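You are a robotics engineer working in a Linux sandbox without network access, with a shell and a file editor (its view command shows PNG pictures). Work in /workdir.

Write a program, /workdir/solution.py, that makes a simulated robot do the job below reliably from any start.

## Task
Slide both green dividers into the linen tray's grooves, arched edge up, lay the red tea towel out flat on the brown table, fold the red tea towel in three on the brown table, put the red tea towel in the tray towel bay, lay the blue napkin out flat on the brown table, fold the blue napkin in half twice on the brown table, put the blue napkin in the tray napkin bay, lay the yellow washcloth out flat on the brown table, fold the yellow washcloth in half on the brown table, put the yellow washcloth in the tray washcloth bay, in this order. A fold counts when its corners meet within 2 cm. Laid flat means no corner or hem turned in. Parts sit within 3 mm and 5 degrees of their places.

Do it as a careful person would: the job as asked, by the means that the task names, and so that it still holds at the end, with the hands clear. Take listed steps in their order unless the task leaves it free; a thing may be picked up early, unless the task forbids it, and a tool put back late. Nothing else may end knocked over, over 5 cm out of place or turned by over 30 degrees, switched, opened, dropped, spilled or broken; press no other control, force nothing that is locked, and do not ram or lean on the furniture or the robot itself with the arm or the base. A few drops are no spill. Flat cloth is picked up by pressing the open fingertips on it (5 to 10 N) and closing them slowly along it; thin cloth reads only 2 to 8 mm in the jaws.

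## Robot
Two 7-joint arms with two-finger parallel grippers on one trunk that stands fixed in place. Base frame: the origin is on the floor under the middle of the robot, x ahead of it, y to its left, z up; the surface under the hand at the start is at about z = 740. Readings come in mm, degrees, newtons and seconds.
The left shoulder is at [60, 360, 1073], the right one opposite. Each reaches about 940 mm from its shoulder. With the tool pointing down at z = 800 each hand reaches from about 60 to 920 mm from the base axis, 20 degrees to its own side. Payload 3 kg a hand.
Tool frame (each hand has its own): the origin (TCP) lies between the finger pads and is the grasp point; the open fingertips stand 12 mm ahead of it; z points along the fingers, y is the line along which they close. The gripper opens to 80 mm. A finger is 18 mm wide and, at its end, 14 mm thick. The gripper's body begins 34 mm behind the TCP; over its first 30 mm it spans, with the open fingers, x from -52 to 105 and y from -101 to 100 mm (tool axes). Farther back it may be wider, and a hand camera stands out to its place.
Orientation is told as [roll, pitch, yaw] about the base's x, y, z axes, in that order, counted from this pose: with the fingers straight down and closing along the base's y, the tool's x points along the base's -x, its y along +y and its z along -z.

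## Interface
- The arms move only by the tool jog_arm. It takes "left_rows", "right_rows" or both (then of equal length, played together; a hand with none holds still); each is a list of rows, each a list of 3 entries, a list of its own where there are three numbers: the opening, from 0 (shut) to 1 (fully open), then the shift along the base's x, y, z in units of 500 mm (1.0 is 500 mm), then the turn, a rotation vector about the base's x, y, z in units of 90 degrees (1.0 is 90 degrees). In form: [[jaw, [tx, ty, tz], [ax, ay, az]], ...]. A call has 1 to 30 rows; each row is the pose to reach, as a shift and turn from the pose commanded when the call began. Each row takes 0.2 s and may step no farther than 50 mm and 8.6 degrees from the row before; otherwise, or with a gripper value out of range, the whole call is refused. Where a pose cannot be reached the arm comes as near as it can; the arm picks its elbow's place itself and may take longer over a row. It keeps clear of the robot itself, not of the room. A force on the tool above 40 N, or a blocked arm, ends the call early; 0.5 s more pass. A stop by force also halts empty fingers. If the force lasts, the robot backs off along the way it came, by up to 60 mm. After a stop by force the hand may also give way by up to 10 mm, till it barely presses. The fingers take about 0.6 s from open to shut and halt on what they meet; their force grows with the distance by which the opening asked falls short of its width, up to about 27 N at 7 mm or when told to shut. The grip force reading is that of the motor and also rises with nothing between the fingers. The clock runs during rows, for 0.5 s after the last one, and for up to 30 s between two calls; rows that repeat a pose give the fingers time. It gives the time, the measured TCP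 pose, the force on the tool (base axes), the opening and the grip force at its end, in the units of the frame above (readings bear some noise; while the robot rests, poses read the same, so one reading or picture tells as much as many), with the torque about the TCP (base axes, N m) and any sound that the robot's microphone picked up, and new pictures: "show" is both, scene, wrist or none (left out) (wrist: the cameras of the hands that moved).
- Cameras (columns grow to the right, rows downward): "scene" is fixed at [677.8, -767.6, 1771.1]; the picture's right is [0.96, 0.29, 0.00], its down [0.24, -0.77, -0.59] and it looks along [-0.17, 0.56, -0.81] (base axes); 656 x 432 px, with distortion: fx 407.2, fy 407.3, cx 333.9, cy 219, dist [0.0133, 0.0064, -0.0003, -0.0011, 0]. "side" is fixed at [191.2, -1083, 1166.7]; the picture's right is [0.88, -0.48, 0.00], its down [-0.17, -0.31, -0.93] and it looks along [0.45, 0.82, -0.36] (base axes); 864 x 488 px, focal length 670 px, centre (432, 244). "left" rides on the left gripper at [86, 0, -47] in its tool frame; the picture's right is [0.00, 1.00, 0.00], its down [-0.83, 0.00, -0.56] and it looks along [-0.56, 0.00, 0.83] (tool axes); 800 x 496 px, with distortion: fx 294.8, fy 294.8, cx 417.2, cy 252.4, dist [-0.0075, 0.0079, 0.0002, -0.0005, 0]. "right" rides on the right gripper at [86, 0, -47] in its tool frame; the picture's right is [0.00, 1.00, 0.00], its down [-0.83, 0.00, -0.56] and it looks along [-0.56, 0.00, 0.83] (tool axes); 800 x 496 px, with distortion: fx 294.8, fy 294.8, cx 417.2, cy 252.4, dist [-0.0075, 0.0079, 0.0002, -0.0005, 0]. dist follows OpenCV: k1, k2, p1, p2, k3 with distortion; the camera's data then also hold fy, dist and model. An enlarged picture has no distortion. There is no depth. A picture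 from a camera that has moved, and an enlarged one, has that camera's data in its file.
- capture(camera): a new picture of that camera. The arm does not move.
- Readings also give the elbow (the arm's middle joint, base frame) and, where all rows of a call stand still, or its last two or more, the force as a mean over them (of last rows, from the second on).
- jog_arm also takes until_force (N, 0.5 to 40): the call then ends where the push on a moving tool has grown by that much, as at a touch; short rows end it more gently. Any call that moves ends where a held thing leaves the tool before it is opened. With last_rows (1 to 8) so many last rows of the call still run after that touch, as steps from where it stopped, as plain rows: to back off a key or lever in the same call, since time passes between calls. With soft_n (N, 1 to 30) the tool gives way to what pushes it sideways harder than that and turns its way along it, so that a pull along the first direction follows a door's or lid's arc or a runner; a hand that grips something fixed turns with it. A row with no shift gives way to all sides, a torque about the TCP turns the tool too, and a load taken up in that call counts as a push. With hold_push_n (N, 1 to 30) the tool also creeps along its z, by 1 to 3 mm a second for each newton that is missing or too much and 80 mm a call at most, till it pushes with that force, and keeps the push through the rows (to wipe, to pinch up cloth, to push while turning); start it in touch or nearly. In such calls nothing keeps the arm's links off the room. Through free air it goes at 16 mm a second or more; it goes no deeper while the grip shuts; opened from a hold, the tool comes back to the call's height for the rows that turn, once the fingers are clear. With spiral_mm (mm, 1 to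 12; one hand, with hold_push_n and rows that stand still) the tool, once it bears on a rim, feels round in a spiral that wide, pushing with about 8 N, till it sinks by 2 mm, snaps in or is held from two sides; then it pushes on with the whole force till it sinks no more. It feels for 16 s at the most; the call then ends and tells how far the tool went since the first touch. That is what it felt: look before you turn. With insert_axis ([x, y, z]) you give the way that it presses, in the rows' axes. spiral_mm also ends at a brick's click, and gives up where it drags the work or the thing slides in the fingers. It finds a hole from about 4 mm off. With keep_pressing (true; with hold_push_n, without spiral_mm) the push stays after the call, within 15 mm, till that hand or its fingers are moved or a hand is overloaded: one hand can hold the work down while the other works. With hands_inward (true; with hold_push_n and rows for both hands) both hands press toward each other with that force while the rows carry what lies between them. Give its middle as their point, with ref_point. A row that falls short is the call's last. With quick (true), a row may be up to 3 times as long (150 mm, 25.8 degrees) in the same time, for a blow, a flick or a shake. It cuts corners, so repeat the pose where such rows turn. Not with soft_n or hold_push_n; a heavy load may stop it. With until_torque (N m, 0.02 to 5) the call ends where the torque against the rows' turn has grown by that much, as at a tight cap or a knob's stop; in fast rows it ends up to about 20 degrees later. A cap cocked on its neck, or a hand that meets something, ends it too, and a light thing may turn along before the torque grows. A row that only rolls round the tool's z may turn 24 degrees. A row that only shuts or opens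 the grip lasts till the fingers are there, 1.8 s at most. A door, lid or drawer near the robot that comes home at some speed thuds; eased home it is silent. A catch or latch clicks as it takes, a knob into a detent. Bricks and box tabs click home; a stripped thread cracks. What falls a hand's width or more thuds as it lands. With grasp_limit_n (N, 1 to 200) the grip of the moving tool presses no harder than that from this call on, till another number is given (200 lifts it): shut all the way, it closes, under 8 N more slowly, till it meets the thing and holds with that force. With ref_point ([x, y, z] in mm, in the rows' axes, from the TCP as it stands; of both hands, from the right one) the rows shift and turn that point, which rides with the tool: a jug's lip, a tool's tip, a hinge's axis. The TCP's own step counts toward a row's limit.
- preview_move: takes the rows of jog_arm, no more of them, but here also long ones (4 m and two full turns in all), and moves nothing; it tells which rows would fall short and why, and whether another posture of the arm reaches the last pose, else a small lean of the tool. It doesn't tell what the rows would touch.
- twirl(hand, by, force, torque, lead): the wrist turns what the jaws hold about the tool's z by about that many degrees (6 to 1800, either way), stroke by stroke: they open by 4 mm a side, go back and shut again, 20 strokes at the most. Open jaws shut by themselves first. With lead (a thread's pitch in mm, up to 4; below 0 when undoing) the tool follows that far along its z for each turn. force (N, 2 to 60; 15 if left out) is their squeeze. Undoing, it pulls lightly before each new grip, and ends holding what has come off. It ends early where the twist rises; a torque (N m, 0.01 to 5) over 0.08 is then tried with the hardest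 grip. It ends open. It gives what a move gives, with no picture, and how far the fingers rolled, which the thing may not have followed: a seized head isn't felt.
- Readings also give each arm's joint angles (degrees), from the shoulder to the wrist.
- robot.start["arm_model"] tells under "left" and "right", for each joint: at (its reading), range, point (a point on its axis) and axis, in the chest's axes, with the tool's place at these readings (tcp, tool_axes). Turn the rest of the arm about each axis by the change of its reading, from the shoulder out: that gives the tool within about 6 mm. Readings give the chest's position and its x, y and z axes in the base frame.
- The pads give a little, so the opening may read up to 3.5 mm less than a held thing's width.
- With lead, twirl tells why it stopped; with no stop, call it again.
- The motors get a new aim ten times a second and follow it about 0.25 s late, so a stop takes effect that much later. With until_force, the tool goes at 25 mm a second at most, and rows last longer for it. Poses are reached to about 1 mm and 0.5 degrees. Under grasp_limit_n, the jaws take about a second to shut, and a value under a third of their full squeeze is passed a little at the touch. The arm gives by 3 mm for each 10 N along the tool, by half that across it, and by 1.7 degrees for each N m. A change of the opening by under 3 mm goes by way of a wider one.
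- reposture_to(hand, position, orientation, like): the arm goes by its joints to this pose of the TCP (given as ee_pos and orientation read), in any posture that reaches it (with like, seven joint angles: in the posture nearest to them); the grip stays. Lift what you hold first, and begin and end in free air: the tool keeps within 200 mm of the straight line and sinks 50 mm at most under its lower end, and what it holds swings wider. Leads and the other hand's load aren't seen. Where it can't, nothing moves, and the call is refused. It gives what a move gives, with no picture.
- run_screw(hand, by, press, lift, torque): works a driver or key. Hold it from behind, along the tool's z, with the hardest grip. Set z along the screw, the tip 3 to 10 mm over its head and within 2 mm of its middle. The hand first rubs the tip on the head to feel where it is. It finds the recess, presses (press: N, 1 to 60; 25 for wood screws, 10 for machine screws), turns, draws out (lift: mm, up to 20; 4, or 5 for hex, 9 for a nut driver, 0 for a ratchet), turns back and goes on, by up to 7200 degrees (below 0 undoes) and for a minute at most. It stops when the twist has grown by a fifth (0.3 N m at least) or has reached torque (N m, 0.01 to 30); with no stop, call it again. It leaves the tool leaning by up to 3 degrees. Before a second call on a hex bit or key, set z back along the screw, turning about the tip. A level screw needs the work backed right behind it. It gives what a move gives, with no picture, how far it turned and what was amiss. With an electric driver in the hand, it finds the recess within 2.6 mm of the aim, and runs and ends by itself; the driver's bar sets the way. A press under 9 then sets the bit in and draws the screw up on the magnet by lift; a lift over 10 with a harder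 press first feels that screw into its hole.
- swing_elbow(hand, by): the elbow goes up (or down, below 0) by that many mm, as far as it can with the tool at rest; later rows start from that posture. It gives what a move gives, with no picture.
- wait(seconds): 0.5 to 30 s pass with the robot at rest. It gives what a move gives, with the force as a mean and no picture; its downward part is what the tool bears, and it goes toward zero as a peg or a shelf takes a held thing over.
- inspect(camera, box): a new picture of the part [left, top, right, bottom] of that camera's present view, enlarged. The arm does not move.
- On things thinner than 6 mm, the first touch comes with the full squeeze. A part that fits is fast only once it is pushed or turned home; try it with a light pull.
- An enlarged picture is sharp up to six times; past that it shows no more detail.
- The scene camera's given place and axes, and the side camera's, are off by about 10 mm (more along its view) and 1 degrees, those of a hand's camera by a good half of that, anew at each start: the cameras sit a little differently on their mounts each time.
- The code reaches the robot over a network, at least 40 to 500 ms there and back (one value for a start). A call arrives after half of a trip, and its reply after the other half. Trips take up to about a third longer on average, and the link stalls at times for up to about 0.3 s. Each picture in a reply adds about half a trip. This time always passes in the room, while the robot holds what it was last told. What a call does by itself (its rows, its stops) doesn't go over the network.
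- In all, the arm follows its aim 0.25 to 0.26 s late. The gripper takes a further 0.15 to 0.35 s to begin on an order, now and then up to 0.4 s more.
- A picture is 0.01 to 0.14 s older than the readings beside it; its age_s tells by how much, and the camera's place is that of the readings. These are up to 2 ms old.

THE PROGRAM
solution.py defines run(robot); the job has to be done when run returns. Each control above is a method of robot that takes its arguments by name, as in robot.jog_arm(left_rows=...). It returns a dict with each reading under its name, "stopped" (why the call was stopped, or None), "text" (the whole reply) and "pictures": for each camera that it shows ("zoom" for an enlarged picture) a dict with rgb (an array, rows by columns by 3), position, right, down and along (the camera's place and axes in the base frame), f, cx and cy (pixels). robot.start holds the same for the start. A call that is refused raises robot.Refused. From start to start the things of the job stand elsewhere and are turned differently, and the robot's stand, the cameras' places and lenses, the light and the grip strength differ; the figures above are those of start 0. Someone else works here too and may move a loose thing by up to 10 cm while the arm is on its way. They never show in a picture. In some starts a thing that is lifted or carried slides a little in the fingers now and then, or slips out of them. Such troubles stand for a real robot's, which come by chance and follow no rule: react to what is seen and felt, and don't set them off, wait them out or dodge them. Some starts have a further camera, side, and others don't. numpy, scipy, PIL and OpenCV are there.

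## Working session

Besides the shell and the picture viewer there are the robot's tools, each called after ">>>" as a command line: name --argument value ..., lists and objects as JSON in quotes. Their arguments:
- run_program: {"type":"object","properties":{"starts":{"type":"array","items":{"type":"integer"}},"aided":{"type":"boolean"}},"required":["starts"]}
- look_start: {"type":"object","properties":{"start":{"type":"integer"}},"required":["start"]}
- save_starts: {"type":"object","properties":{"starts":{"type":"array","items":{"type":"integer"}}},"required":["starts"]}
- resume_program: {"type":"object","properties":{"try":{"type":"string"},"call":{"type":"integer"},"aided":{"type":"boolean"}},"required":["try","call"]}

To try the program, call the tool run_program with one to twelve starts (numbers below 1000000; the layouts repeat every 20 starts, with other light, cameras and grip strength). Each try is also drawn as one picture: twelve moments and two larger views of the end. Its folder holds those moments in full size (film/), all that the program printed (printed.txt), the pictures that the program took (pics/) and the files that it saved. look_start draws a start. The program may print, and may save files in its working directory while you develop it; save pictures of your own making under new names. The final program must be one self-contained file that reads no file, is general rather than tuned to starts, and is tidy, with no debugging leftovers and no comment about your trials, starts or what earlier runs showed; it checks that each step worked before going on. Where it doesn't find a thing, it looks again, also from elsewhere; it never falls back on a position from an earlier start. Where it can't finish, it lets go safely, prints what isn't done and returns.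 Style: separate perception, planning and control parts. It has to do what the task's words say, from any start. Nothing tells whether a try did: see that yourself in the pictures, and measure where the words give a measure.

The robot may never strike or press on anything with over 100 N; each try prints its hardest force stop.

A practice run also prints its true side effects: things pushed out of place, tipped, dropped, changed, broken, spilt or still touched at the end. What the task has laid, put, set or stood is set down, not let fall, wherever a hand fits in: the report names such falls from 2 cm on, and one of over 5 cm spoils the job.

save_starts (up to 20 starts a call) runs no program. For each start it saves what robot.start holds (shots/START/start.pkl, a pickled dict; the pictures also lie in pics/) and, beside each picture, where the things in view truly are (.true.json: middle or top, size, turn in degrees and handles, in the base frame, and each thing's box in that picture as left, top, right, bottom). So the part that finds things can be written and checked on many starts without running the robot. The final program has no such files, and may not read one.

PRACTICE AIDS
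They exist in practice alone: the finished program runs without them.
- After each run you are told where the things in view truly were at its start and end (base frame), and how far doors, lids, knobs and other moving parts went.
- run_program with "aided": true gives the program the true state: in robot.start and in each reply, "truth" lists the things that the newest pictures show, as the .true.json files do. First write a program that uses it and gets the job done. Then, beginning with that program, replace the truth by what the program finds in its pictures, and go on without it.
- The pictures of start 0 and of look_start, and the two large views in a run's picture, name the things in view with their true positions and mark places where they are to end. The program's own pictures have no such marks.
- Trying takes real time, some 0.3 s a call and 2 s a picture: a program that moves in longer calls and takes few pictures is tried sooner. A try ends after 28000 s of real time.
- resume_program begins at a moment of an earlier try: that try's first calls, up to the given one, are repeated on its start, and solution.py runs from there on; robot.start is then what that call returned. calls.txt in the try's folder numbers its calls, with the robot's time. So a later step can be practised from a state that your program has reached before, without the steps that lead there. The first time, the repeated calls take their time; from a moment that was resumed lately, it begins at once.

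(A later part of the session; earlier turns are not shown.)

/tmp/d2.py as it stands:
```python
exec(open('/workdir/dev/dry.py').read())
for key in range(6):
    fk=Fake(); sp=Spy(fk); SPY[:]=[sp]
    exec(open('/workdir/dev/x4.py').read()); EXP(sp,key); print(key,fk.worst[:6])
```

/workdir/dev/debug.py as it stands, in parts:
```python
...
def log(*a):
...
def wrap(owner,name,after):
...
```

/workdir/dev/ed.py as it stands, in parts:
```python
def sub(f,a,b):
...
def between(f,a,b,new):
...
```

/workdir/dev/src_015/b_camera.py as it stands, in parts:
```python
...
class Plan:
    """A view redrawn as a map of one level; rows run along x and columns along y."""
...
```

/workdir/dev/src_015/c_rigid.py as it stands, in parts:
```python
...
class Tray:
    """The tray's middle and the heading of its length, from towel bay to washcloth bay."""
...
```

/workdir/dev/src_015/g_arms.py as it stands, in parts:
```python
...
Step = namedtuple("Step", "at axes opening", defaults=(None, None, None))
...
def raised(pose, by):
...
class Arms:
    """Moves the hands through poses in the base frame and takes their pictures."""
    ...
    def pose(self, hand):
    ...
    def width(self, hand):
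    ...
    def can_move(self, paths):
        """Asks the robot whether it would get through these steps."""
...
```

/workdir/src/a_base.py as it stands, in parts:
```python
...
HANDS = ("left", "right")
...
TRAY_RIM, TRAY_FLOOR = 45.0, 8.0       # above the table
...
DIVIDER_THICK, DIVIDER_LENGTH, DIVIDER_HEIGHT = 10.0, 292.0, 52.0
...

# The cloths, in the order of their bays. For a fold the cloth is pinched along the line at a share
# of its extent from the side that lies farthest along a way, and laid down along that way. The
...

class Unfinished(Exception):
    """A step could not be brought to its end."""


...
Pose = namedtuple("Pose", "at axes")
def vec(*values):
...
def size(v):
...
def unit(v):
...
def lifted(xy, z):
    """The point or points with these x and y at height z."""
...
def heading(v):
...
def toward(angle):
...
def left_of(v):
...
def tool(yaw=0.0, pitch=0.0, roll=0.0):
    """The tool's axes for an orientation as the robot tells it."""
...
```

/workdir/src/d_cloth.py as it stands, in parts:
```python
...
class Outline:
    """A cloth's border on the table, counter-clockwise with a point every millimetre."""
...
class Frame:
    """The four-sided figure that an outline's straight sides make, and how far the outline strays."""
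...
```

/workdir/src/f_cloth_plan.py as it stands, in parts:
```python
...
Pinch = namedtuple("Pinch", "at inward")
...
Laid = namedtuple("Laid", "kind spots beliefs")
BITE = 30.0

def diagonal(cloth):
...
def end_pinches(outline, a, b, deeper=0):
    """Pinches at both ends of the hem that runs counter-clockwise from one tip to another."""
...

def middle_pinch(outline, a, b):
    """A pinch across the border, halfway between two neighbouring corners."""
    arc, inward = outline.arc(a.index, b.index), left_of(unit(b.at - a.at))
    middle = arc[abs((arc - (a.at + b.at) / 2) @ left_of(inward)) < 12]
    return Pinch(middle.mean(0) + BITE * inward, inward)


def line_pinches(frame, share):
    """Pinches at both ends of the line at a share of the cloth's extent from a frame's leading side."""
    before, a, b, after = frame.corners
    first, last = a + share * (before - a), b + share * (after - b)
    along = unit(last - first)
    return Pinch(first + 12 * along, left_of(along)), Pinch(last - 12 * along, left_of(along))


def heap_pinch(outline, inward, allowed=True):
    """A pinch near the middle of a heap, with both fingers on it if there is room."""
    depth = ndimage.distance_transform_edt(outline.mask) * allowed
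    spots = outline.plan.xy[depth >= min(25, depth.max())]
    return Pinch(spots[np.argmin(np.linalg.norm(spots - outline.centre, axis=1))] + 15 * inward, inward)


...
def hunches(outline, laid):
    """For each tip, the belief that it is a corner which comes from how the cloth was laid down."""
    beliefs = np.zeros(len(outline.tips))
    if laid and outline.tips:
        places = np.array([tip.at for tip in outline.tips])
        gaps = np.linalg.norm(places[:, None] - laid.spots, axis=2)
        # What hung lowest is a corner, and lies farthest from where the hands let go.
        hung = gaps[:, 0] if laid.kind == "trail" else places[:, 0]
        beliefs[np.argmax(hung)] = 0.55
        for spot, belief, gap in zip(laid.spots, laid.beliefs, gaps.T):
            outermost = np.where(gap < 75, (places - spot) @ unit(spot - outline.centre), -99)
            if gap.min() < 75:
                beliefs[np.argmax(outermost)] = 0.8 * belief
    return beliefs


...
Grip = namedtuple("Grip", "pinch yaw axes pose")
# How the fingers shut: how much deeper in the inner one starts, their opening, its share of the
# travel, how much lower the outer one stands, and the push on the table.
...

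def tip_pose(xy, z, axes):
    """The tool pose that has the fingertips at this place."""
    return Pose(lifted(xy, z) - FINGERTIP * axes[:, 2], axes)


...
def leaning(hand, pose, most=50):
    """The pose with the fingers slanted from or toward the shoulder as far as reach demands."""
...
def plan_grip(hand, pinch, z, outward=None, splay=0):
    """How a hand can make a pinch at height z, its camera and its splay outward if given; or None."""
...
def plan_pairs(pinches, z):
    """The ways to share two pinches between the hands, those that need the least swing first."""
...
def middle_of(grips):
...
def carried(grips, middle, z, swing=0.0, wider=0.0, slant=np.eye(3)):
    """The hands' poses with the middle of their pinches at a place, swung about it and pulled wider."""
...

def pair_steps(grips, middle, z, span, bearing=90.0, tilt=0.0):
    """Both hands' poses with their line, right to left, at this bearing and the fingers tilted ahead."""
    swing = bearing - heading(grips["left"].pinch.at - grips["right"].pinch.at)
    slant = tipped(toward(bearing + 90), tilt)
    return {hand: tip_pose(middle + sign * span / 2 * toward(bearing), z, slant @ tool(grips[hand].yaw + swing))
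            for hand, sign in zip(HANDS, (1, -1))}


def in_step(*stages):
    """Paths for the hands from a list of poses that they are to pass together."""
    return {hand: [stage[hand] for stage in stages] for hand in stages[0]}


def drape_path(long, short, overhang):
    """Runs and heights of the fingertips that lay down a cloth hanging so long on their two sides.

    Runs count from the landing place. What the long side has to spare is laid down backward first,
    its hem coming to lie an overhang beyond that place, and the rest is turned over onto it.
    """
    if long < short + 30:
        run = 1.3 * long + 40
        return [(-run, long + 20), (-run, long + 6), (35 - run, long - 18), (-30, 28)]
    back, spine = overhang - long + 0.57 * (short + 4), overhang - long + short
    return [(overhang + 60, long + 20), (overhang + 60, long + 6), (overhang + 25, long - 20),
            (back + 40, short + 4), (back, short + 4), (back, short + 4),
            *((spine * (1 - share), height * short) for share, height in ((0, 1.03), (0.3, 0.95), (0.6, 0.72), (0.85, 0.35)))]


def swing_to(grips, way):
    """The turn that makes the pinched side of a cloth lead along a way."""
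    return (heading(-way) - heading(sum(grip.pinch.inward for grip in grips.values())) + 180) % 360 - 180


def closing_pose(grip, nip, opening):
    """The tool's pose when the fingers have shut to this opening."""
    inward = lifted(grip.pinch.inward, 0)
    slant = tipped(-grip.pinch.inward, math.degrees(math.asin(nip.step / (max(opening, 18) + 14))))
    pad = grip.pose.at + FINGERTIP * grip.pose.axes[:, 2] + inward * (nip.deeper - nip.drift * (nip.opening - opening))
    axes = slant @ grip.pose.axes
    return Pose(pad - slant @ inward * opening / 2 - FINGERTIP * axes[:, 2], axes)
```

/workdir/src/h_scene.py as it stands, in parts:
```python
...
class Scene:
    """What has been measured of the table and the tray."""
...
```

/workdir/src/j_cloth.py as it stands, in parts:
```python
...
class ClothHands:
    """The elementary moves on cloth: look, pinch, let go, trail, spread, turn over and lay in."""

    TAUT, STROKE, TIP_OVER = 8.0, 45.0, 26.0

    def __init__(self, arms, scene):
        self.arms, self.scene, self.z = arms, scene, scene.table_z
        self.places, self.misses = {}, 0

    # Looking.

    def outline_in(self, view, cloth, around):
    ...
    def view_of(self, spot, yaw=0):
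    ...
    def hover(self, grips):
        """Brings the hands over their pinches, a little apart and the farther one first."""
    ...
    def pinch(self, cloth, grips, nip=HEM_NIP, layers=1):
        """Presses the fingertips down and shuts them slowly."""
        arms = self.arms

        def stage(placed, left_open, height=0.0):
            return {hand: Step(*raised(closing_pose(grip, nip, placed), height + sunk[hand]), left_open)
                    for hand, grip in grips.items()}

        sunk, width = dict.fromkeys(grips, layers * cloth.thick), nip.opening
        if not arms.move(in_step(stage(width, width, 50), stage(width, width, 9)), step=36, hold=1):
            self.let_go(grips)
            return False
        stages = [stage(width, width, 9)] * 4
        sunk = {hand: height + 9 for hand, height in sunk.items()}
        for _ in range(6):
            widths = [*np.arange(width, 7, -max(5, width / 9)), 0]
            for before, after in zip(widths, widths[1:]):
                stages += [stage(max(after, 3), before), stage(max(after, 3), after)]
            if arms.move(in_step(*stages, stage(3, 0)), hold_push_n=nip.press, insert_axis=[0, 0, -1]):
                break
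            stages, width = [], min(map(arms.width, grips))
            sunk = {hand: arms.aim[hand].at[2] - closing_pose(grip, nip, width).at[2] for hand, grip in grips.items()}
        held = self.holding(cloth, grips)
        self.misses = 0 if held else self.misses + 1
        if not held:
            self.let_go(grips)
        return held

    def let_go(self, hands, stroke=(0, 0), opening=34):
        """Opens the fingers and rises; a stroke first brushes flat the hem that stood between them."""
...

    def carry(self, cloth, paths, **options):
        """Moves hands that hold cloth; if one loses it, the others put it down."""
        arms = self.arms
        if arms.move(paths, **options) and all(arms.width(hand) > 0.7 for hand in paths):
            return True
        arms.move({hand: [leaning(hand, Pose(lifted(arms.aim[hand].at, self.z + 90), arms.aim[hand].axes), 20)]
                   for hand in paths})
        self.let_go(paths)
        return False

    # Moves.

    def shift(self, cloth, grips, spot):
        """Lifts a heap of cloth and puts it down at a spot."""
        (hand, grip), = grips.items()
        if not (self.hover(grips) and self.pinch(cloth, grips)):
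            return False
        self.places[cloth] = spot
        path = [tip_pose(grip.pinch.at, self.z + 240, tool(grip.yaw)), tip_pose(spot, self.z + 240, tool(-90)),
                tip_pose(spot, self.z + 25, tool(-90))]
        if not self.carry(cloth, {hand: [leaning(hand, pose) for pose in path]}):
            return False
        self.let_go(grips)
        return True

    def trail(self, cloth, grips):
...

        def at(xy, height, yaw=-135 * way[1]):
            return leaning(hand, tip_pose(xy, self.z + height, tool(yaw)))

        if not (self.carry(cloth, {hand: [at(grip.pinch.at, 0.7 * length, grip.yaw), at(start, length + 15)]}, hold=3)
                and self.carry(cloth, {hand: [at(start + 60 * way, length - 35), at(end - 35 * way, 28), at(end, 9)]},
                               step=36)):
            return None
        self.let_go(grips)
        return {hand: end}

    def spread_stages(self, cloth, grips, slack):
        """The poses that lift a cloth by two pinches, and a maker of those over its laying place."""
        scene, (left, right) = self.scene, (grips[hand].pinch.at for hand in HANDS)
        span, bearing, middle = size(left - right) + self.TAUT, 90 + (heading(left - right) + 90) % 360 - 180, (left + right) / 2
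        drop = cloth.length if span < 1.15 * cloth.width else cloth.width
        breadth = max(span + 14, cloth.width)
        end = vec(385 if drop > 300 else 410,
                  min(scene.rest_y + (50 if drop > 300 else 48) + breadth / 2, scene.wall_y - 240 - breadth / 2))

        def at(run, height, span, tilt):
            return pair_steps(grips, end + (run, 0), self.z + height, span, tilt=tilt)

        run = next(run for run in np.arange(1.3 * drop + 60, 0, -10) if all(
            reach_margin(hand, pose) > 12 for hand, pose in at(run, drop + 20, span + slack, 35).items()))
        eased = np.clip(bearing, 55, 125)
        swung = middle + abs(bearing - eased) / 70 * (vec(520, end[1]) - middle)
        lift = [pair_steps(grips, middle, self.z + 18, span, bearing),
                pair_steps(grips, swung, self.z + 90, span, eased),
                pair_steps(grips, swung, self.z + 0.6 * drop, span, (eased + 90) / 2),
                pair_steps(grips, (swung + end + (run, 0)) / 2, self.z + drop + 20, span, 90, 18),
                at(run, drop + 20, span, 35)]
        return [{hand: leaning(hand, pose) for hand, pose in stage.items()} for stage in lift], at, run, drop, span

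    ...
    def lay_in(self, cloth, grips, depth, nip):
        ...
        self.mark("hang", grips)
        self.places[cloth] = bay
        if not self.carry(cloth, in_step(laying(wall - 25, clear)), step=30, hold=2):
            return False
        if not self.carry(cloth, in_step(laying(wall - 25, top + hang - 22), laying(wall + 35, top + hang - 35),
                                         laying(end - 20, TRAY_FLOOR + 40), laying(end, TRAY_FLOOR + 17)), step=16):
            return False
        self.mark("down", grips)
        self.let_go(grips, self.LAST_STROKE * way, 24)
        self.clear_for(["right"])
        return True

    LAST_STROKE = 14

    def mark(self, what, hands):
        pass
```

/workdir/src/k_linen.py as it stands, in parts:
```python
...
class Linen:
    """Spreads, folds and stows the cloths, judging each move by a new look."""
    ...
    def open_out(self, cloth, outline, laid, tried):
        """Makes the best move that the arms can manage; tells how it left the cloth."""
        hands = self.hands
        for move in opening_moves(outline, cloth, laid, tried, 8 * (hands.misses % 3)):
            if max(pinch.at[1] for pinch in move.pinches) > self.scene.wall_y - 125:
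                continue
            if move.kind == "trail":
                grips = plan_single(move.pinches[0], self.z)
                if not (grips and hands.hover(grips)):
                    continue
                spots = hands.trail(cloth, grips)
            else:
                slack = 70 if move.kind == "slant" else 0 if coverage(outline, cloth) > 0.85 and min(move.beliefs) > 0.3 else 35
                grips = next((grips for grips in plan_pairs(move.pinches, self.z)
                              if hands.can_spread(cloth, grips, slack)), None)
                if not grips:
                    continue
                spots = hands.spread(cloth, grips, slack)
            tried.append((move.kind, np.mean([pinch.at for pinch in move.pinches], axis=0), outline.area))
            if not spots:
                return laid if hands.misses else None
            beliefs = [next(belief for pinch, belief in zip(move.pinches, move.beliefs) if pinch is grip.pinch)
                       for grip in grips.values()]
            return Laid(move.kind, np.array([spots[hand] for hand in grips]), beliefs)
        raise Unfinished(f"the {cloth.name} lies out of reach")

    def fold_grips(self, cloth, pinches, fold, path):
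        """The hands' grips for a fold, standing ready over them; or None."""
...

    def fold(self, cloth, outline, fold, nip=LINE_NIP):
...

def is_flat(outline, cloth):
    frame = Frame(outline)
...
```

```bash
cd /workdir; cp -r src dev/src_017; grep -n "view_tray" -B3 -A6 src/i_dividers.py | head -80; grep -n "class Tray" -A28 src/c_rigid.py; grep -n "class Plan" -A32 src/b_camera.py; cat dev/debug.py dev/keys.py dev/dc.py dev/ed.py
```

```text
45-
46-    def look_at_groove(self, side, variant):
47-        """The dividers in or over a groove; None if something green there can't be made out."""
48:        view = self.scene.view_tray(lambda tray: tray.groove(side), self.HEIGHT, self.ZOOM)
49-        tray = self.scene.tray
50-        line = lifted(tray.place(np.stack(np.meshgrid(side * GROOVE_AT + np.arange(-6, 7, 3),
51-                                                      np.arange(-140, 141, 4)), -1)), self.rim_z)
52-        if GreenShapes(view).share(line.reshape(-1, 3)) < 0.02:
53-            return []
54-        found = self.measure(tray.groove(side), tray.angle + 90, view, variant)
17:class Tray:
18-    """The tray's middle and the heading of its length, from towel bay to washcloth bay."""
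19-
20-    def __init__(self, middle, angle):
21-        self.middle, self.angle = np.asarray(middle, float), angle
22-        self.along, self.across = toward(angle), toward(angle + 90)
23-
24-    def place(self, local):
25-        return self.middle + np.asarray(local, float) @ np.array([self.along, self.across])
26-
27-    def groove(self, side):
28-        return self.place((side * GROOVE_AT, 0))
29-
30-    def bay(self, index):
31-        return self.place(((index - 1) * BAY_PITCH, 0))
32-
33-
34-def tray_edges(ribs):
35-    """Spots on the rim's edges in the tray's frame, each with the way into the bright wood."""
36-    rows = []
37-    for side in (-1, 1):
38-        rows += [(a, side * TRAY_WIDTH / 2, 0, -side) for a in np.linspace(-280, 280, 41)]
39-        rows += [(side * TRAY_LENGTH / 2, b, -side, 0) for b in np.linspace(-145, 145, 21)]
40-    if ribs:
41-        for groove, flank, end in itertools.product((-1, 1), repeat=3):
42-            rows += [(groove * GROOVE_AT + flank * RIB_OUTSIDE, end * b, -flank, 0)
43-                     for b in np.linspace(140.5, 143, 4)]
44-    return np.array(rows).reshape(-1, 2, 2).transpose(1, 0, 2)
45-
61:class Plan:
62-    """A view redrawn as a map of one level; rows run along x and columns along y."""
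63-
64-    def __init__(self, view, centre, half, z, cell=1.0):
65-        self.origin, self.cell = np.asarray(centre, float)[:2] - half, cell
66-        steps = cell * np.arange(int(2 * half / cell))
67-        self.xy = self.origin + np.stack(np.meshgrid(steps, steps, indexing="ij"), -1)
68-        self.rgb, self.seen = view.colours(lifted(self.xy, z))
69-
70-    def place(self, pixels):
71-        return self.origin + self.cell * np.asarray(pixels, float)[..., ::-1]
72-
73-    def pixel(self, xy):
74-        return ((np.asarray(xy, float) - self.origin) / self.cell)[..., ::-1]
75-
76-
77-def morph(mask, operation, radius):
78-    disk = cv2.getStructuringElement(cv2.MORPH_ELLIPSE, (2 * radius + 1,) * 2)
79-    return cv2.morphologyEx(mask.astype(np.uint8), operation, disk) > 0
80-
81-
82-def contours(mask):
83-    found = cv2.findContours(mask.astype(np.uint8), cv2.RETR_EXTERNAL, cv2.CHAIN_APPROX_NONE)[0]
84-    return [contour[:, 0] for contour in found]
85-
86-
87-def match_features(views, centre):
88-    """Rows of (view, other view, image point, other image point) that show the same spot."""
89-    sift = cv2.SIFT_create(1500, contrastThreshold=0.008)
90-    features = []
91-    for view in views:
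92-        plan = Plan(view, centre, 420, NOMINAL_TABLE + 5)
93-        spots, marks = sift.detectAndCompute(cv2.cvtColor(plan.rgb, cv2.COLOR_RGB2GRAY),
# ---- dev harness
import pickle, sys, traceback, os
np.set_printoptions(precision=1,suppress=True,linewidth=200)
_LOG=[]
def log(*a):
    if not _LOG: _LOG.append(open('log.txt','w'))
    print(*a,file=_LOG[0],flush=True)
class Spy:
    def __init__(s,r): s.r=r; s.start=r.start; s.Refused=r.Refused; s.n=0; s.T={}
    def __getattr__(s,name):
        def f(**kw):
            try: r=getattr(s.r,name)(**kw); s.n+=1
            except s.Refused as e: log('   REFUSED',name,str(e)[:200]); raise
            for t in r.get('truth') or []: s.T[t['name']]=t
            who=[]; fr=sys._getframe(1)
            while fr and len(who)<2:
                c=fr.f_code.co_name
                if c not in ('move','go','rise','view','picture','view_from','f','<listcomp>','<dictcomp>') and not c.startswith('_'): who.append(c)
                fr=fr.f_back
            if 'left_ee_pos' in r:
                hs=[h for h in HANDS if h+'_rows' in kw] or HANDS
                log(f"[{s.n}] {'<'.join(who)} t={r['t']:.1f}",*[k[:4] for k in kw if 'rows' not in k],('STOP '+r['stopped'][8:100]) if r['stopped'] else '',*[f"{h[0]}:{r[h+'_ee_pos']}{r[h+'_orientation']} F{np.array(r[h+'_contact_force'])} w{r[h+'_gripper_width']} J{[round(a) for a in r[h+'_joint angles']]} E{[round(a) for a in r[h+'_elbow']]}".replace(', ',',') for h in hs],*[(k+str(r[k]))[:150] for k in r if 'reach' in k or 'sound' in k or 'short' in k])
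            else: log(f"[{s.n}] {name} {'<'.join(who)}")
            return r
        return f
def which(robot):
    return min(KEYS,key=lambda k:size(vec(*KEYS[k])-robot.start['right_ee_pos'][:2]))
def wrap(owner,name,after):
    g=owner[name] if isinstance(owner,dict) else getattr(owner,name)
    def _w(*a,**k):
        r=g(*a,**k); after(r,*a,**k); return r
    if isinstance(owner,dict): owner[name]=_w
    else: setattr(owner,name,_w)
SPY=[]
def dump(name,x): pickle.dump(x,open(f'{name}{SPY[0].n:03d}.pkl','wb'))
def _fd(r,views,z):
    for p in r: log('    DIV',p.at,'yaw %.1f'%((heading(p.axes[:,1]))%180-90),'arch',p.axes[:,2]*57.3)
wrap(globals(),'find_dividers',_fd)
wrap(globals(),'fit_tray',lambda r,*a: log('    TRAY',r and (r.middle,round(r.angle,2))))
_run=run
def run(robot):
    s=Spy(robot); SPY.append(s)
    try: EXP(s,which(robot)) if 'EXP' in globals() else _run(s)
    except Exception: log(traceback.format_exc()); print(traceback.format_exc()[-300:])
KEYS={0: (525, -180), 1: (478, -216), 2: (470, -249), 3: (536, -213), 4: (522, -206), 5: (550, -297), 6: (629, -230), 7: (615, -296), 8: (564, -305), 9: (498, -179), 10: (511, -266), 11: (559, -203), 12: (603, -265), 13: (614, -231), 14: (658, -238), 15: (625, -206), 16: (514, -193), 17: (597, -324), 18: (495, -273), 19: (501, -213)}
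def draw(o,name=None,marks=(),lines=(),text=''):
    im=o.plan.rgb[:,:,::-1].copy(); im[~o.plan.seen]//=3
    P=lambda xy: tuple(int(v) for v in np.round(o.plan.pixel(xy)))
    cv2.polylines(im,[np.round(o.plan.pixel(o.points)).astype(np.int32)],True,(0,255,0),1)
    for c in o.tips:
        cv2.circle(im,P(c.at),3,(255,255,0),1)
        if c.trueness>0.05 or c.angle<80: cv2.putText(im,f"{c.angle:.0f}/{c.trueness:.1f}",tuple(np.array(P(c.at-c.inward*20))-[30,-5]),0,0.55,(255,255,255),1,cv2.LINE_AA)
    for p in marks: cv2.circle(im,P(p),7,(255,0,255),2)
    for a,b in lines: cv2.line(im,P(a),P(b),(255,0,255),3)
    q=np.array(P(o.centre))+300; im=np.pad(im,((300,300),(300,300),(0,0)))[q[1]-250:q[1]+250,q[0]-280:q[0]+280].copy()
    cv2.putText(im,text,(5,490),0,0.8,(0,0,0),4,cv2.LINE_AA); cv2.putText(im,text,(5,490),0,0.8,(255,255,255),2,cv2.LINE_AA)
    if name: cv2.imwrite(name,im)
    return im
def tile(ims,cols,w):
    ims=[cv2.resize(i,(w,w*ims[0].shape[0]//ims[0].shape[1]),interpolation=cv2.INTER_AREA) for i in ims]
    ims+=[ims[0]*0]*(-len(ims)%cols)
    return np.vstack([np.hstack(ims[k:k+cols]) for k in range(0,len(ims),cols)])
def sub(f,a,b):
    f='/workdir/'+f; s=open(f).read(); assert s.count(a)==1,(f,s.count(a),a); open(f,'w').write(s.replace(a,b))
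def between(f,a,b,new):
    f='/workdir/'+f; s=open(f).read(); assert s.count(a)==1,(f,s.count(a),a); i=s.index(a); j=s.index(b,i) if b else len(s); open(f,'w').write(s[:i]+new+s[j:])
```

```bash
cd /workdir; cat > /tmp/e1.py <<'EOF'
from ed import *
between('src/a_base.py','# The cloths, in the order','class Unfinished','''# How the fingers shut on cloth: how far in from its border or a line the inner one starts, their
# opening, the inner one's share of the travel, and the push on the table.
Nip = namedtuple("Nip", "bite opening drift press")
HEM_NIP, LIP_NIP, STACK_NIP = Nip(30, 40, 0, 7), Nip(18, 30, 0, 7), Nip(46, 50, 0.5, 9)
LINE_NIP, PLIES_NIP = Nip(20, 40, 0.5, 7), Nip(30, 60, 0.5, 5)

# The cloths, in the order of their bays. For a fold the cloth is pinched along the line at a share
# of its extent from the side that lies farthest along a way, and laid down along that way; it is
# then so many layers thick and so long along x and y. It is stowed by the side that lies farthest
# along its handle, and drawn into its bay along its lead.
Fold = namedtuple("Fold", "way share nip layers extent")
Cloth = namedtuple("Cloth", "name colour length width thick folds handle nip lead")
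TOWEL = Cloth("red tea towel", "red", 420.0, 252.0, 1.3,
              (Fold((1, 0), 0.672, LINE_NIP, 3, (140, 252)),), (1, 0), LIP_NIP, (-1, 0))
NAPKIN = Cloth("blue napkin", "blue", 290.0, 290.0, 0.9,
               (Fold((0, 1), 0.5, LINE_NIP, 2, (290, 145)), Fold((1, 0), 0.5, PLIES_NIP, 4, (145, 145))),
               (1, 0), LIP_NIP, (0, -1))
WASHCLOTH = Cloth("yellow washcloth", "yellow", 260.0, 260.0, 3.1,
                  (Fold((1, 0), 0.5, LINE_NIP, 2, (134, 262)),), (0, 1), STACK_NIP, (0, 1))
CLOTHS = (TOWEL, NAPKIN, WASHCLOTH)


''')
f='src/f_cloth_plan.py'
sub(f,'BITE = 30.0','BITE = HEM_NIP.bite')
sub(f,'''def middle_pinch(outline, a, b):''','''def middle_pinch(outline, a, b, deeper):''')
sub(f,'Pinch(middle.mean(0) + BITE * inward, inward)','Pinch(middle.mean(0) + (BITE + deeper) * inward, inward)')
between(f,'def line_pinches','def heap_pinch','''def line_pinches(frame, fold):
    """Pinches across both ends of a fold's line."""
    before, a, b, after = frame.corners
    first, last = a + fold.share * (before - a), b + fold.share * (after - b)
    along = unit(last - first)
    return [Pinch(spot + fold.nip.bite * left_of(along), left_of(along))
            for spot in (first + 12 * along, last - 12 * along)]


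''')
sub(f,'else places[:, 0]','else -places[:, 0]')
between(f,'# How the fingers shut','\n\ndef tip_pose','')
between(f,'def pair_steps','def in_step','''def pair_steps(grips, middle, z, span, bearing=90.0):
    """Both hands' poses with their line, right to left, at this bearing."""
    swing = bearing - heading(grips["left"].pinch.at - grips["right"].pinch.at)
    return {hand: leaning(hand, tip_pose(middle + sign * span / 2 * toward(bearing), z, tool(grips[hand].yaw + swing)))
            for hand, sign in zip(HANDS, (1, -1))}


''')
between(f,'def drape_path','def swing_to','''def drawing_path(edge, hang, level, end):
    """Places along x, with heights, that draw hanging cloth over the table's edge and on to an end.

    The fingertips first sink to a level beside the table, so that the hem trails and can't turn under.
    """
    beside = max(edge - 50, 212)
    return [(beside, hang + 30), (beside, level), (edge + 35, level),
            (min(edge + 10 + level, end - 20), 28), (end - 20, 28)]


def fold_route(scene, fold, frame):
    """Places and heights for the middle of the fingertips that lay a cloth down folded."""
    held, extent = fold.nip.opening / 2, frame.sides[1::2].mean()
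    long, short = fold.share * extent - held, (1 - fold.share) * extent - held
    if fold.way[1]:
        run, landing = 1.3 * long + 40, vec(scene.near_x + 225, scene.wall_y - 360)
        return [(landing - (0, back), height) for back, height in
                ((run, long + 20), (run, long + 6), (run - 35, long - 18), (30, 28), (0, 9))]
    hem = max(scene.near_x + 45, 330)
    if long < short + 30:
        path = [*drawing_path(scene.near_x, long, long - 42, hem + long), (hem + long, 11)]
        return [(vec(x, 0), height) for x, height in path]
    arm = (long - held) / 2
    over = [(hem + held + arm * (1 + ahead), arm * height) for ahead, height in
            ((0.62, 0.6), (0.3, 0.88), (0, 1.02), (-0.3, 0.94), (-0.6, 0.72), (-0.85, 0.35), (-1, 0.09))]
    path = [*drawing_path(scene.near_x, long, short + 15, hem + long - 8), (hem + long - 8, 16), *over]
    return [(vec(x, scene.rest_y + 50 + frame.sides[2] / 2), height) for x, height in path]


''')
between(f,'def swing_to',None,'''def swing_to(grips, way):
    """The least turn that makes the pinched side of a hanging cloth lead along a way."""
    swing = (heading(-way) - heading(sum(grip.pinch.inward for grip in grips.values())) + 180) % 360 - 180
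    return swing if abs(swing) < 135 else swing - math.copysign(180, swing)


def closing_pose(grip, nip, opening):
    """The tool's pose when the fingers have shut to this opening."""
    back = nip.drift * (nip.opening - opening) + opening / 2
    return Pose(grip.pose.at - back * lifted(grip.pinch.inward, 0), grip.pose.axes)
''')
j='src/j_cloth.py'
between(j,'    def carry(','    # Moves.','''    def carry(self, cloth, grips, stages, **options):
        """Takes pinched cloth through stages; if that fails, what is still held is put back."""
        arms = self.arms
        if arms.move(in_step(*stages), **options) and all(arms.width(hand) > 0.7 for hand in grips):
            return True
        self.places[cloth] = np.mean([arms.aim[hand].at[:2] for hand in grips], axis=0)
        if any(arms.width(hand) > 0.7 for hand in grips):
            start, high = middle_of(grips), self.z + 0.65 * diagonal(cloth)
            above = {hand: leaning(hand, raised(arms.aim[hand], max(high - arms.aim[hand].at[2], 0))) for hand in grips}
            arms.move(in_step(above, carried(grips, start, high), carried(grips, start, self.z + 30)), step=40)
            self.places[cloth] = start
        self.let_go(grips)
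        return False

''')
sub(j,'self.carry(cloth, {hand: [leaning(hand, pose) for pose in path]})','self.carry(cloth, grips, [{hand: leaning(hand, pose)} for pose in path])')
between(j,'        def at(xy, height, yaw=-135','        self.let_go(grips)\n        return {hand: end}','''        def at(xy, height, yaw=-135 * way[1]):
            return {hand: leaning(hand, tip_pose(xy, self.z + height, tool(yaw)))}

        if not (self.carry(cloth, grips, [at(grip.pinch.at, 0.7 * length, grip.yaw), at(start, length + 15)], hold=3)
                and self.carry(cloth, grips, [at(start + 60 * way, length - 35), at(end - 35 * way, 28), at(end, 9)],
                               step=36)):
            return None
''')
between(j,'    def spread_stages','    LAST_STROKE','''    def spread_stages(self, cloth, grips):
        """The poses that lift a cloth by two pinches, the middle of its laying place and its length there."""
        scene, (left, right) = self.scene, (grips[hand].pinch.at for hand in HANDS)
        span, bearing = size(left - right) + self.TAUT, 90 + (heading(left - right) + 90) % 360 - 180
        drop = cloth.length if span < 1.15 * cloth.width else cloth.width
        breadth = max(span + 14, cloth.width)
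        place = vec(max(scene.near_x + 55, 345) + drop / 2,
                    min(scene.rest_y + 50 + breadth / 2, scene.wall_y - 240 - breadth / 2))
        eased = np.clip(bearing, 55, 125)
        swung = middle_of(grips) + abs(bearing - eased) / 70 * (vec(520, place[1]) - middle_of(grips))
        return [pair_steps(grips, middle_of(grips), self.z + 18, span, bearing),
                pair_steps(grips, swung, self.z + 90, span, eased),
                pair_steps(grips, swung, self.z + 0.6 * drop, span, (eased + 90) / 2),
                pair_steps(grips, vec(400, place[1]), self.z + drop + 10, span)], place, drop

    def can_spread(self, cloth, grips):
        down = {hand: grip.pose for hand, grip in grips.items()}
        return self.hover(grips) and self.arms.can_move(in_step(down, *self.spread_stages(cloth, grips)[0]))

    def spread(self, cloth, grips, slack):
        """Lifts the cloth by two pinches, pulls them taut and draws it onto the table over its edge."""
        arms, (lift, place, drop) = self.arms, self.spread_stages(cloth, grips)
        hang, span = drop - BITE, lift[-1]["left"].at[1] - lift[-1]["right"].at[1]
        if not (self.pinch(cloth, grips) and self.carry(cloth, grips, lift, step=42)):
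            return None
        if slack:
            arms.move(in_step(pair_steps(grips, vec(400, place[1]), self.z + drop + 10, span + slack)),
                      step=5, until_force=3)
            span = arms.pose("left").at[1] - arms.pose("right").at[1] - 2
        end = place[0] + drop / 2 - BITE
        lay = [pair_steps(grips, vec(x, place[1]), self.z + height, span) for x, height in
               (*drawing_path(self.scene.near_x, hang, hang - 48, end), (end, cloth.thick + 4))]
        if not (self.carry(cloth, grips, [{hand: arms.aim[hand] for hand in grips}] if slack else lay[:1], step=34)
                and self.carry(cloth, grips, lay, step=32)):
            return None
        self.mark("laid", grips)
        self.places[cloth] = place
        self.let_go(grips, (self.STROKE, 0), 24)
        return {hand: pose.at[:2] for hand, pose in lay[-1].items()}

    def drape(self, cloth, grips, fold, route):
        """Folds a pinched cloth: lets it hang from the hands and lays it down along a route."""
        swing, gathered = swing_to(grips, vec(*fold.way)), middle_of(grips) + fold.nip.bite * vec(*fold.way)
        lift = [carried(grips, gathered, self.z + height, 0, self.TAUT) for height in (22, 0.85 * route[0][1])]
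        lay = [carried(grips, spot, self.z + height, swing, self.TAUT) for spot, height in route]
        if not (self.carry(cloth, grips, lift, step=26) and self.carry(cloth, grips, lay[:1], step=26, hold=3)):
            return False
        self.mark("hang", grips)
        if not self.carry(cloth, grips, lay[1:], step=20):
            return False
        self.mark("laid", grips)
        way = unit(route[-1][0] - route[-2][0])
        self.places[cloth] = route[-1][0] - 50 * way
        self.let_go(grips, (fold.nip.opening / 2 + 6) * way, 24)
        return True

    def lay_in(self, cloth, grips, depth):
        """Lets a pinched stack hang, draws its end over the wall of its bay and lays it in."""
        tray, start = self.scene.tray, middle_of(grips)
        inward = unit(sum(grip.pinch.inward for grip in grips.values()))
        axis, wall, top = ((tray.across, -150, TRAY_RIM) if cloth.lead[1]
                           else (tray.along, -92, TRAY_FLOOR + DIVIDER_HEIGHT))
        bay, way = tray.bay(CLOTHS.index(cloth)), axis * np.sign(axis @ cloth.lead)
        hang = depth - cloth.nip.bite
        end, clear = hang - depth / 2 + 3, TRAY_FLOOR + DIVIDER_HEIGHT + hang + 45

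        def lifting(run, height):
            return carried(grips, start + run * inward, self.z + height, 0, self.TAUT)

        def laying(run, height):
            return carried(grips, bay + run * way, self.z + height, swing_to(grips, way), self.TAUT)

        if not self.carry(cloth, grips, [lifting(0, 24), lifting(0.3 * hang, 0.7 * hang),
                                         lifting(0.6 * hang, hang + 10), lifting(0.6 * hang, clear)], step=28):
            return False
        self.mark("hang", grips)
        if not (self.carry(cloth, grips, [laying(wall - 25, clear)], step=30, hold=2)
                and self.carry(cloth, grips, [laying(wall - 25, top + hang - 22), laying(wall + 35, top + hang - 35),
                                              laying(end - 20, TRAY_FLOOR + 40), laying(end, TRAY_FLOOR + 16)], step=16)):
            return False
        self.mark("down", grips)
        self.let_go(grips, self.LAST_STROKE * way, 24)
        return True

''')
sub(j,'LAST_STROKE = 14','LAST_STROKE = 22')
sub(j,'TAUT, STROKE, TIP_OVER = 8.0, 45.0, 26.0','TAUT, STROKE = 8.0, 45.0')
k='src/k_linen.py'
sub(k,'hands.can_spread(cloth, grips, slack)','hands.can_spread(cloth, grips)')
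between(k,'    def fold_grips','def is_flat','''    def make_fold(self, cloth, outline, fold):
        frame = Frame(outline, fold.way)
        grips = next(filter(self.hands.hover, plan_pairs(line_pinches(frame, fold), self.z)), None)
        return (grips and self.hands.pinch(cloth, grips, fold.nip, fold.layers // 2)
                and self.hands.drape(cloth, grips, fold, fold_route(self.scene, fold, frame)))

    def make_stow(self, cloth, outline):
        frame, deeper = Frame(outline, cloth.handle), cloth.nip.bite - BITE
        if frame.sides[2] > 200:
            options = plan_pairs(end_pinches(outline, *frame.tips[1:3], deeper), self.z)
        else:
            grip = plan_grip("right", middle_pinch(outline, *frame.tips[1:3], deeper), self.z, vec(-1, -1))
            options = [{"right": grip}] if grip else []
        grips = next(filter(self.hands.hover, options), None)
        return (grips and self.hands.pinch(cloth, grips, cloth.nip, cloth.folds[-1].layers)
                and self.hands.lay_in(cloth, grips, frame.sides[1::2].mean()))


''')
EOF
PYTHONPATH=dev python3 /tmp/e1.py
cat > dev/x4.py <<'EOF'
def rect(x0,x1,y0,y1,a=0):
    p=Plan.__new__(Plan); p.origin=vec(100,-300); p.cell=1.; st=np.arange(860.); p.xy=p.origin+np.stack(np.meshgrid(st,st,indexing='ij'),-1); p.seen=np.ones((860,860),bool); p.rgb=np.zeros((860,860,3),np.uint8)
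    d=p.xy-((x0+x1)/2,(y0+y1)/2)
    return Outline(p,(abs(d@toward(a))<(x1-x0)/2)&(abs(d@toward(a+90))<(y1-y0)/2))
def EXP(robot,key):
    Z=810
    arms=Arms(robot); sc=Scene(arms); sh=key%2; ry=[-40,16][sh]; sc.table_z,sc.near_x,sc.wall_y,sc.rest_y,sc.tray=Z,297-50*sh,631+50*sh,ry,Tray((625-50*sh,-480+50*sh),0)
    L=Linen.__new__(Linen); L.arms,L.scene,L.z=arms,sc,Z; H=L.hands=ClothHands(arms,sc); y=ry+50
    H.holding=lambda *h:True; arms.view=lambda *a:None; arms.width=lambda h:3
    mv=arms.move
    def move(paths,**k):
        if 'hold_push_n' in k: k={}
        # beside the table the hands go to their true height
        def true(s):
            s=Step(*s); return s
        r=mv(paths,**k)
        if not r: log('NOTE FAILED',sys._getframe(2).f_code.co_name,arms.reading['stopped'],[(arms.pose(h).at,arms.pose(h).at-Step(*p[-1]).at) for h,p in paths.items() if Step(*p[-1]).at is not None])
        return r
    arms.move=move
    global drawing_path
    dp=drawing_path
    def drawing_path(*a):
        p=dp(*a); return [(x,h-70 if i<3 else h) for i,(x,h) in enumerate(p)]
    wrap(Arms,'can_move',lambda r,*a: log('NOTE can_move',r)); wrap(Arms,'fly',lambda r,s,h,p: r or log('NOTE nofly',h,p.at))
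    sc.rest_at=vec(700,-142); F1,F2=NAPKIN.folds; d=50*sh
    def spread(c,o,way,slack=0):
        f=Frame(o,way); g=next((g for g in plan_pairs(end_pinches(o,*f.tips[1:3]),Z) if H.can_spread(c,g)),None)
        return g and bool(H.spread(c,g,slack))
    A=[lambda:spread(NAPKIN,rect(352,642,y,y+290),(1,0)),lambda:L.make_fold(NAPKIN,rect(352,642,y,y+292),F1),lambda:L.make_fold(NAPKIN,rect(377-d,667-d,146+d,291+d),F2),lambda:L.make_stow(NAPKIN,rect(342,487,-72,72))]
    B=[lambda:spread(TOWEL,rect(352,772,y,y+252),(1,0)),lambda:L.make_fold(TOWEL,rect(352,772,y,y+252),TOWEL.folds[0]),lambda:L.make_stow(TOWEL,rect(342,482,y,y+252)),lambda:spread(TOWEL,rect(400,652,0,420),(1,0),35)]
    C=[lambda:spread(WASHCLOTH,rect(352,612,y,y+260),(-1,0),35),lambda:L.make_fold(WASHCLOTH,rect(352,612,y,y+260),WASHCLOTH.folds[0]),lambda:L.make_stow(WASHCLOTH,rect(342,476,-130,130)),lambda:spread(TOWEL,rect(352,772,y,y+252),(-1,0))]
    for i,f in enumerate([A,B,C][key//2%3]):
        H.view_of(vec(500,130)); t=arms.reading['t']; r=f(); log('NOTE',i,r,round(arms.reading['t']-t))
    drawing_path=dp
EOF
dev/build.sh dev/x4.py; cd /tmp; python3 /tmp/d2.py; grep NOTE /tmp/log.txt | tail -8
```

```text
0 []
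1 []
2 []
3 []
4 []
5 []
NOTE 2 True 32
NOTE can_move True
NOTE can_move True
NOTE can_move True
NOTE can_move True
NOTE can_move True
NOTE can_move True
NOTE 3 True 27
```

```bash
cd /workdir; cat > /tmp/e2.py <<'EOF'
from ed import *
j='src/j_cloth.py'
between(j,'        if not (self.carry(cloth, grips, [{hand: arms.aim','        self.mark("laid", grips)\n        self.places[cloth] = place','''        if not self.carry(cloth, grips, lay, step=32):
            return None
''')
sub(j,'''        if arms.move(in_step(*stages), **options) and all(arms.width(hand) > 0.7 for hand in grips):
            return True
''','''
        def held():
            return [arms.width(hand) > 0.7 for hand in grips]

        if all(held()) and arms.move(in_step(*stages), **options) and all(held()):
            return True
''')
sub(j,'        if any(arms.width(hand) > 0.7 for hand in grips):','        if any(held()):')
EOF
PYTHONPATH=dev python3 /tmp/e2.py; dev/build.sh dev/x4.py; cd /tmp; python3 /tmp/d2.py
```

```text
0 []
1 []
2 []
3 []
4 []
5 []
```

>>> run_program --starts '[0,1,2,3,4,5]' --aided true

```text
start 0: the program ran to its end; ended at 152 s after 52 calls; force stops 0; side effects: none; picture: runs/018_start0/film.png
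truly, at the start (base frame, mm): tray divider middle [779.0, -143.0, 771.0], turned 1.0 degrees; tray divider middle [827.0, -142.0, 771.0], turned 1.0 degrees; red tea towel middle [449.0, 341.0, 761.0]; brown table top [655.0, -60.0, 740.0], turned 90.0 degrees; tray towel bay top [434.0, -480.0, 748.0], turned 90.0 degrees; blue napkin middle [675.0, 374.0, 756.0]; tray napkin bay top [625.0, -480.0, 748.0], turned 90.0 degrees; yellow washcloth middle [716.0, 123.0, 758.0]; tray washcloth bay top [817.0, -480.0, 748.0], turned 90.0 degrees; slotted rest middle [803.0, -142.0, 750.0], turned -89.0 degrees; linen tray middle [625.0, -480.0, 762.0], turned 0.0 degrees
truly, at the end (base frame, mm): tray divider middle [779.0, -143.0, 771.0], turned 1.0 degrees; tray divider middle [827.0, -142.0, 771.0], turned 1.0 degrees; red tea towel middle [449.0, 341.0, 761.0]; brown table top [655.0, -60.0, 740.0], turned 90.0 degrees; tray towel bay top [434.0, -480.0, 748.0], turned 90.0 degrees; blue napkin middle [675.0, 374.0, 756.0]; tray napkin bay top [625.0, -480.0, 748.0], turned 90.0 degrees; yellow washcloth middle [716.0, 123.0, 758.0]; tray washcloth bay top [817.0, -480.0, 748.0], turned 90.0 degrees; linen tray middle [625.0, -480.0, 762.0], turned 0.0 degrees

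start 1: the program ran to its end; ended at 147 s after 52 calls; force stops 0; side effects: none; picture: runs/018_start1/film.png
truly, at the start (base frame, mm): tray divider middle [652.0, -155.0, 771.0], turned 9.0 degrees; tray divider middle [699.0, -147.0, 771.0], turned 9.0 degrees; red tea towel middle [449.0, 341.0, 761.0]; brown table top [655.0, -60.0, 740.0], turned 90.0 degrees; tray towel bay top [434.0, -480.0, 748.0], turned 90.0 degrees; blue napkin middle [675.0, 374.0, 756.0]; tray napkin bay top [625.0, -480.0, 748.0], turned 90.0 degrees; yellow washcloth middle [716.0, 123.0, 758.0]; tray washcloth bay top [817.0, -480.0, 748.0], turned 90.0 degrees; slotted rest middle [675.0, -151.0, 750.0], turned -81.0 degrees; linen tray middle [625.0, -480.0, 762.0], turned 0.0 degrees
truly, at the end (base frame, mm): tray divider middle [652.0, -155.0, 771.0], turned 9.0 degrees; tray divider middle [699.0, -147.0, 771.0], turned 9.0 degrees; red tea towel middle [449.0, 341.0, 761.0]; brown table top [655.0, -60.0, 740.0], turned 90.0 degrees; tray towel bay top [434.0, -480.0, 748.0], turned 90.0 degrees; blue napkin middle [675.0, 374.0, 756.0]; tray napkin bay top [625.0, -480.0, 748.0], turned 90.0 degrees; yellow washcloth middle [716.0, 123.0, 758.0]; tray washcloth bay top [817.0, -480.0, 748.0], turned 90.0 degrees; linen tray middle [625.0, -480.0, 762.0], turned 0.0 degrees; slotted rest middle [675.0, -151.0, 750.0], turned -81.0 degrees

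start 2: the program ran to its end; ended at 160 s after 55 calls; force stops 0; side effects: none; picture: runs/018_start2/film.png
truly, at the start (base frame, mm): tray divider middle [682.0, -152.0, 771.0], turned 24.0 degrees; tray divider middle [726.0, -133.0, 771.0], turned 24.0 degrees; red tea towel middle [449.0, 341.0, 761.0]; brown table top [655.0, -60.0, 740.0], turned 90.0 degrees; tray towel bay top [434.0, -480.0, 748.0], turned 90.0 degrees; blue napkin middle [675.0, 374.0, 756.0]; tray napkin bay top [625.0, -480.0, 748.0], turned 90.0 degrees; yellow washcloth middle [716.0, 123.0, 758.0]; tray washcloth bay top [817.0, -480.0, 748.0], turned 90.0 degrees; slotted rest middle [704.0, -142.0, 750.0], turned -66.0 degrees; linen tray middle [625.0, -480.0, 762.0], turned 0.0 degrees
truly, at the end (base frame, mm): tray divider middle [682.0, -152.0, 771.0], turned 24.0 degrees; tray divider middle [726.0, -133.0, 771.0], turned 24.0 degrees; red tea towel middle [449.0, 341.0, 761.0]; tray towel bay top [434.0, -480.0, 748.0], turned 90.0 degrees; blue napkin middle [675.0, 374.0, 756.0]; tray napkin bay top [625.0, -480.0, 748.0], turned 90.0 degrees; yellow washcloth middle [716.0, 123.0, 758.0]; tray washcloth bay top [817.0, -480.0, 748.0], turned 90.0 degrees; slotted rest middle [704.0, -142.0, 750.0], turned -66.0 degrees

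start 3: the program ran to its end; ended at 165 s after 56 calls; force stops 0; side effects: none; picture: runs/018_start3/film.png
truly, at the start (base frame, mm): tray divider middle [644.0, -118.0, 771.0], turned 0.0 degrees; tray divider middle [692.0, -118.0, 771.0], turned 0.0 degrees; red tea towel middle [449.0, 340.0, 761.0]; brown table top [655.0, -60.0, 740.0], turned 90.0 degrees; tray towel bay top [434.0, -480.0, 748.0], turned 90.0 degrees; blue napkin middle [675.0, 374.0, 756.0]; tray napkin bay top [625.0, -480.0, 748.0], turned 90.0 degrees; yellow washcloth middle [716.0, 122.0, 758.0]; tray washcloth bay top [817.0, -480.0, 748.0], turned 90.0 degrees; slotted rest middle [668.0, -118.0, 750.0], turned -90.0 degrees; linen tray middle [625.0, -480.0, 762.0], turned 0.0 degrees
truly, at the end (base frame, mm): tray divider middle [644.0, -118.0, 771.0], turned 0.0 degrees; tray divider middle [692.0, -118.0, 771.0], turned 0.0 degrees; red tea towel middle [449.0, 340.0, 761.0]; brown table top [655.0, -60.0, 740.0], turned 90.0 degrees; tray towel bay top [434.0, -480.0, 748.0], turned 90.0 degrees; blue napkin middle [675.0, 374.0, 756.0]; tray napkin bay top [625.0, -480.0, 748.0], turned 90.0 degrees; yellow washcloth middle [716.0, 122.0, 758.0]; tray washcloth bay top [817.0, -480.0, 748.0], turned 90.0 degrees; slotted rest middle [668.0, -118.0, 750.0], turned -90.0 degrees

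start 4: the program ran to its end; ended at 163 s after 53 calls; force stops 0; side effects: none; picture: runs/018_start4/film.png
truly, at the start (base frame, mm): tray divider middle [728.0, -74.0, 771.0], turned -1.0 degrees; tray divider middle [776.0, -75.0, 771.0], turned -1.0 degrees; red tea towel middle [399.0, 390.0, 761.0]; brown table top [605.0, -10.0, 740.0], turned 90.0 degrees; tray towel bay top [384.0, -430.0, 748.0], turned 90.0 degrees; blue napkin middle [625.0, 424.0, 756.0]; tray napkin bay top [575.0, -430.0, 748.0], turned 90.0 degrees; yellow washcloth middle [666.0, 172.0, 758.0]; tray washcloth bay top [767.0, -430.0, 748.0], turned 90.0 degrees; linen tray middle [575.0, -430.0, 762.0], turned 0.0 degrees; slotted rest middle [752.0, -75.0, 750.0], turned -91.0 degrees
truly, at the end (base frame, mm): tray divider middle [728.0, -74.0, 771.0], turned -1.0 degrees; tray divider middle [776.0, -75.0, 771.0], turned -1.0 degrees; red tea towel middle [399.0, 390.0, 761.0]; brown table top [605.0, -10.0, 740.0], turned 90.0 degrees; tray towel bay top [384.0, -430.0, 748.0], turned 90.0 degrees; blue napkin middle [625.0, 424.0, 756.0]; tray napkin bay top [575.0, -430.0, 748.0], turned 90.0 degrees; yellow washcloth middle [666.0, 172.0, 758.0]; tray washcloth bay top [767.0, -430.0, 748.0], turned 90.0 degrees; slotted rest middle [752.0, -75.0, 750.0], turned -91.0 degrees

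start 5: the program ran to its end; ended at 151 s after 54 calls; force stops 0; side effects: none; picture: runs/018_start5/film.png
truly, at the start (base frame, mm): tray divider middle [786.0, -131.0, 771.0], turned 2.0 degrees; tray divider middle [834.0, -129.0, 771.0], turned 2.0 degrees; red tea towel middle [449.0, 340.0, 761.0]; brown table top [655.0, -60.0, 740.0], turned 90.0 degrees; tray towel bay top [434.0, -480.0, 748.0], turned 90.0 degrees; blue napkin middle [675.0, 374.0, 756.0]; tray napkin bay top [625.0, -480.0, 748.0], turned 90.0 degrees; yellow washcloth middle [716.0, 122.0, 758.0]; tray washcloth bay top [817.0, -480.0, 748.0], turned 90.0 degrees; linen tray middle [625.0, -480.0, 762.0], turned 0.0 degrees; slotted rest middle [810.0, -130.0, 750.0], turned -88.0 degrees
truly, at the end (base frame, mm): tray divider middle [786.0, -131.0, 771.0], turned 2.0 degrees; tray divider middle [834.0, -129.0, 771.0], turned 2.0 degrees; red tea towel middle [449.0, 340.0, 761.0]; brown table top [655.0, -60.0, 740.0], turned 90.0 degrees; tray towel bay top [434.0, -480.0, 748.0], turned 90.0 degrees; blue napkin middle [675.0, 374.0, 756.0]; tray napkin bay top [625.0, -480.0, 748.0], turned 90.0 degrees; yellow washcloth middle [716.0, 122.0, 758.0]; tray washcloth bay top [817.0, -480.0, 748.0], turned 90.0 degrees; slotted rest middle [810.0, -130.0, 750.0], turned -88.0 degrees
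```

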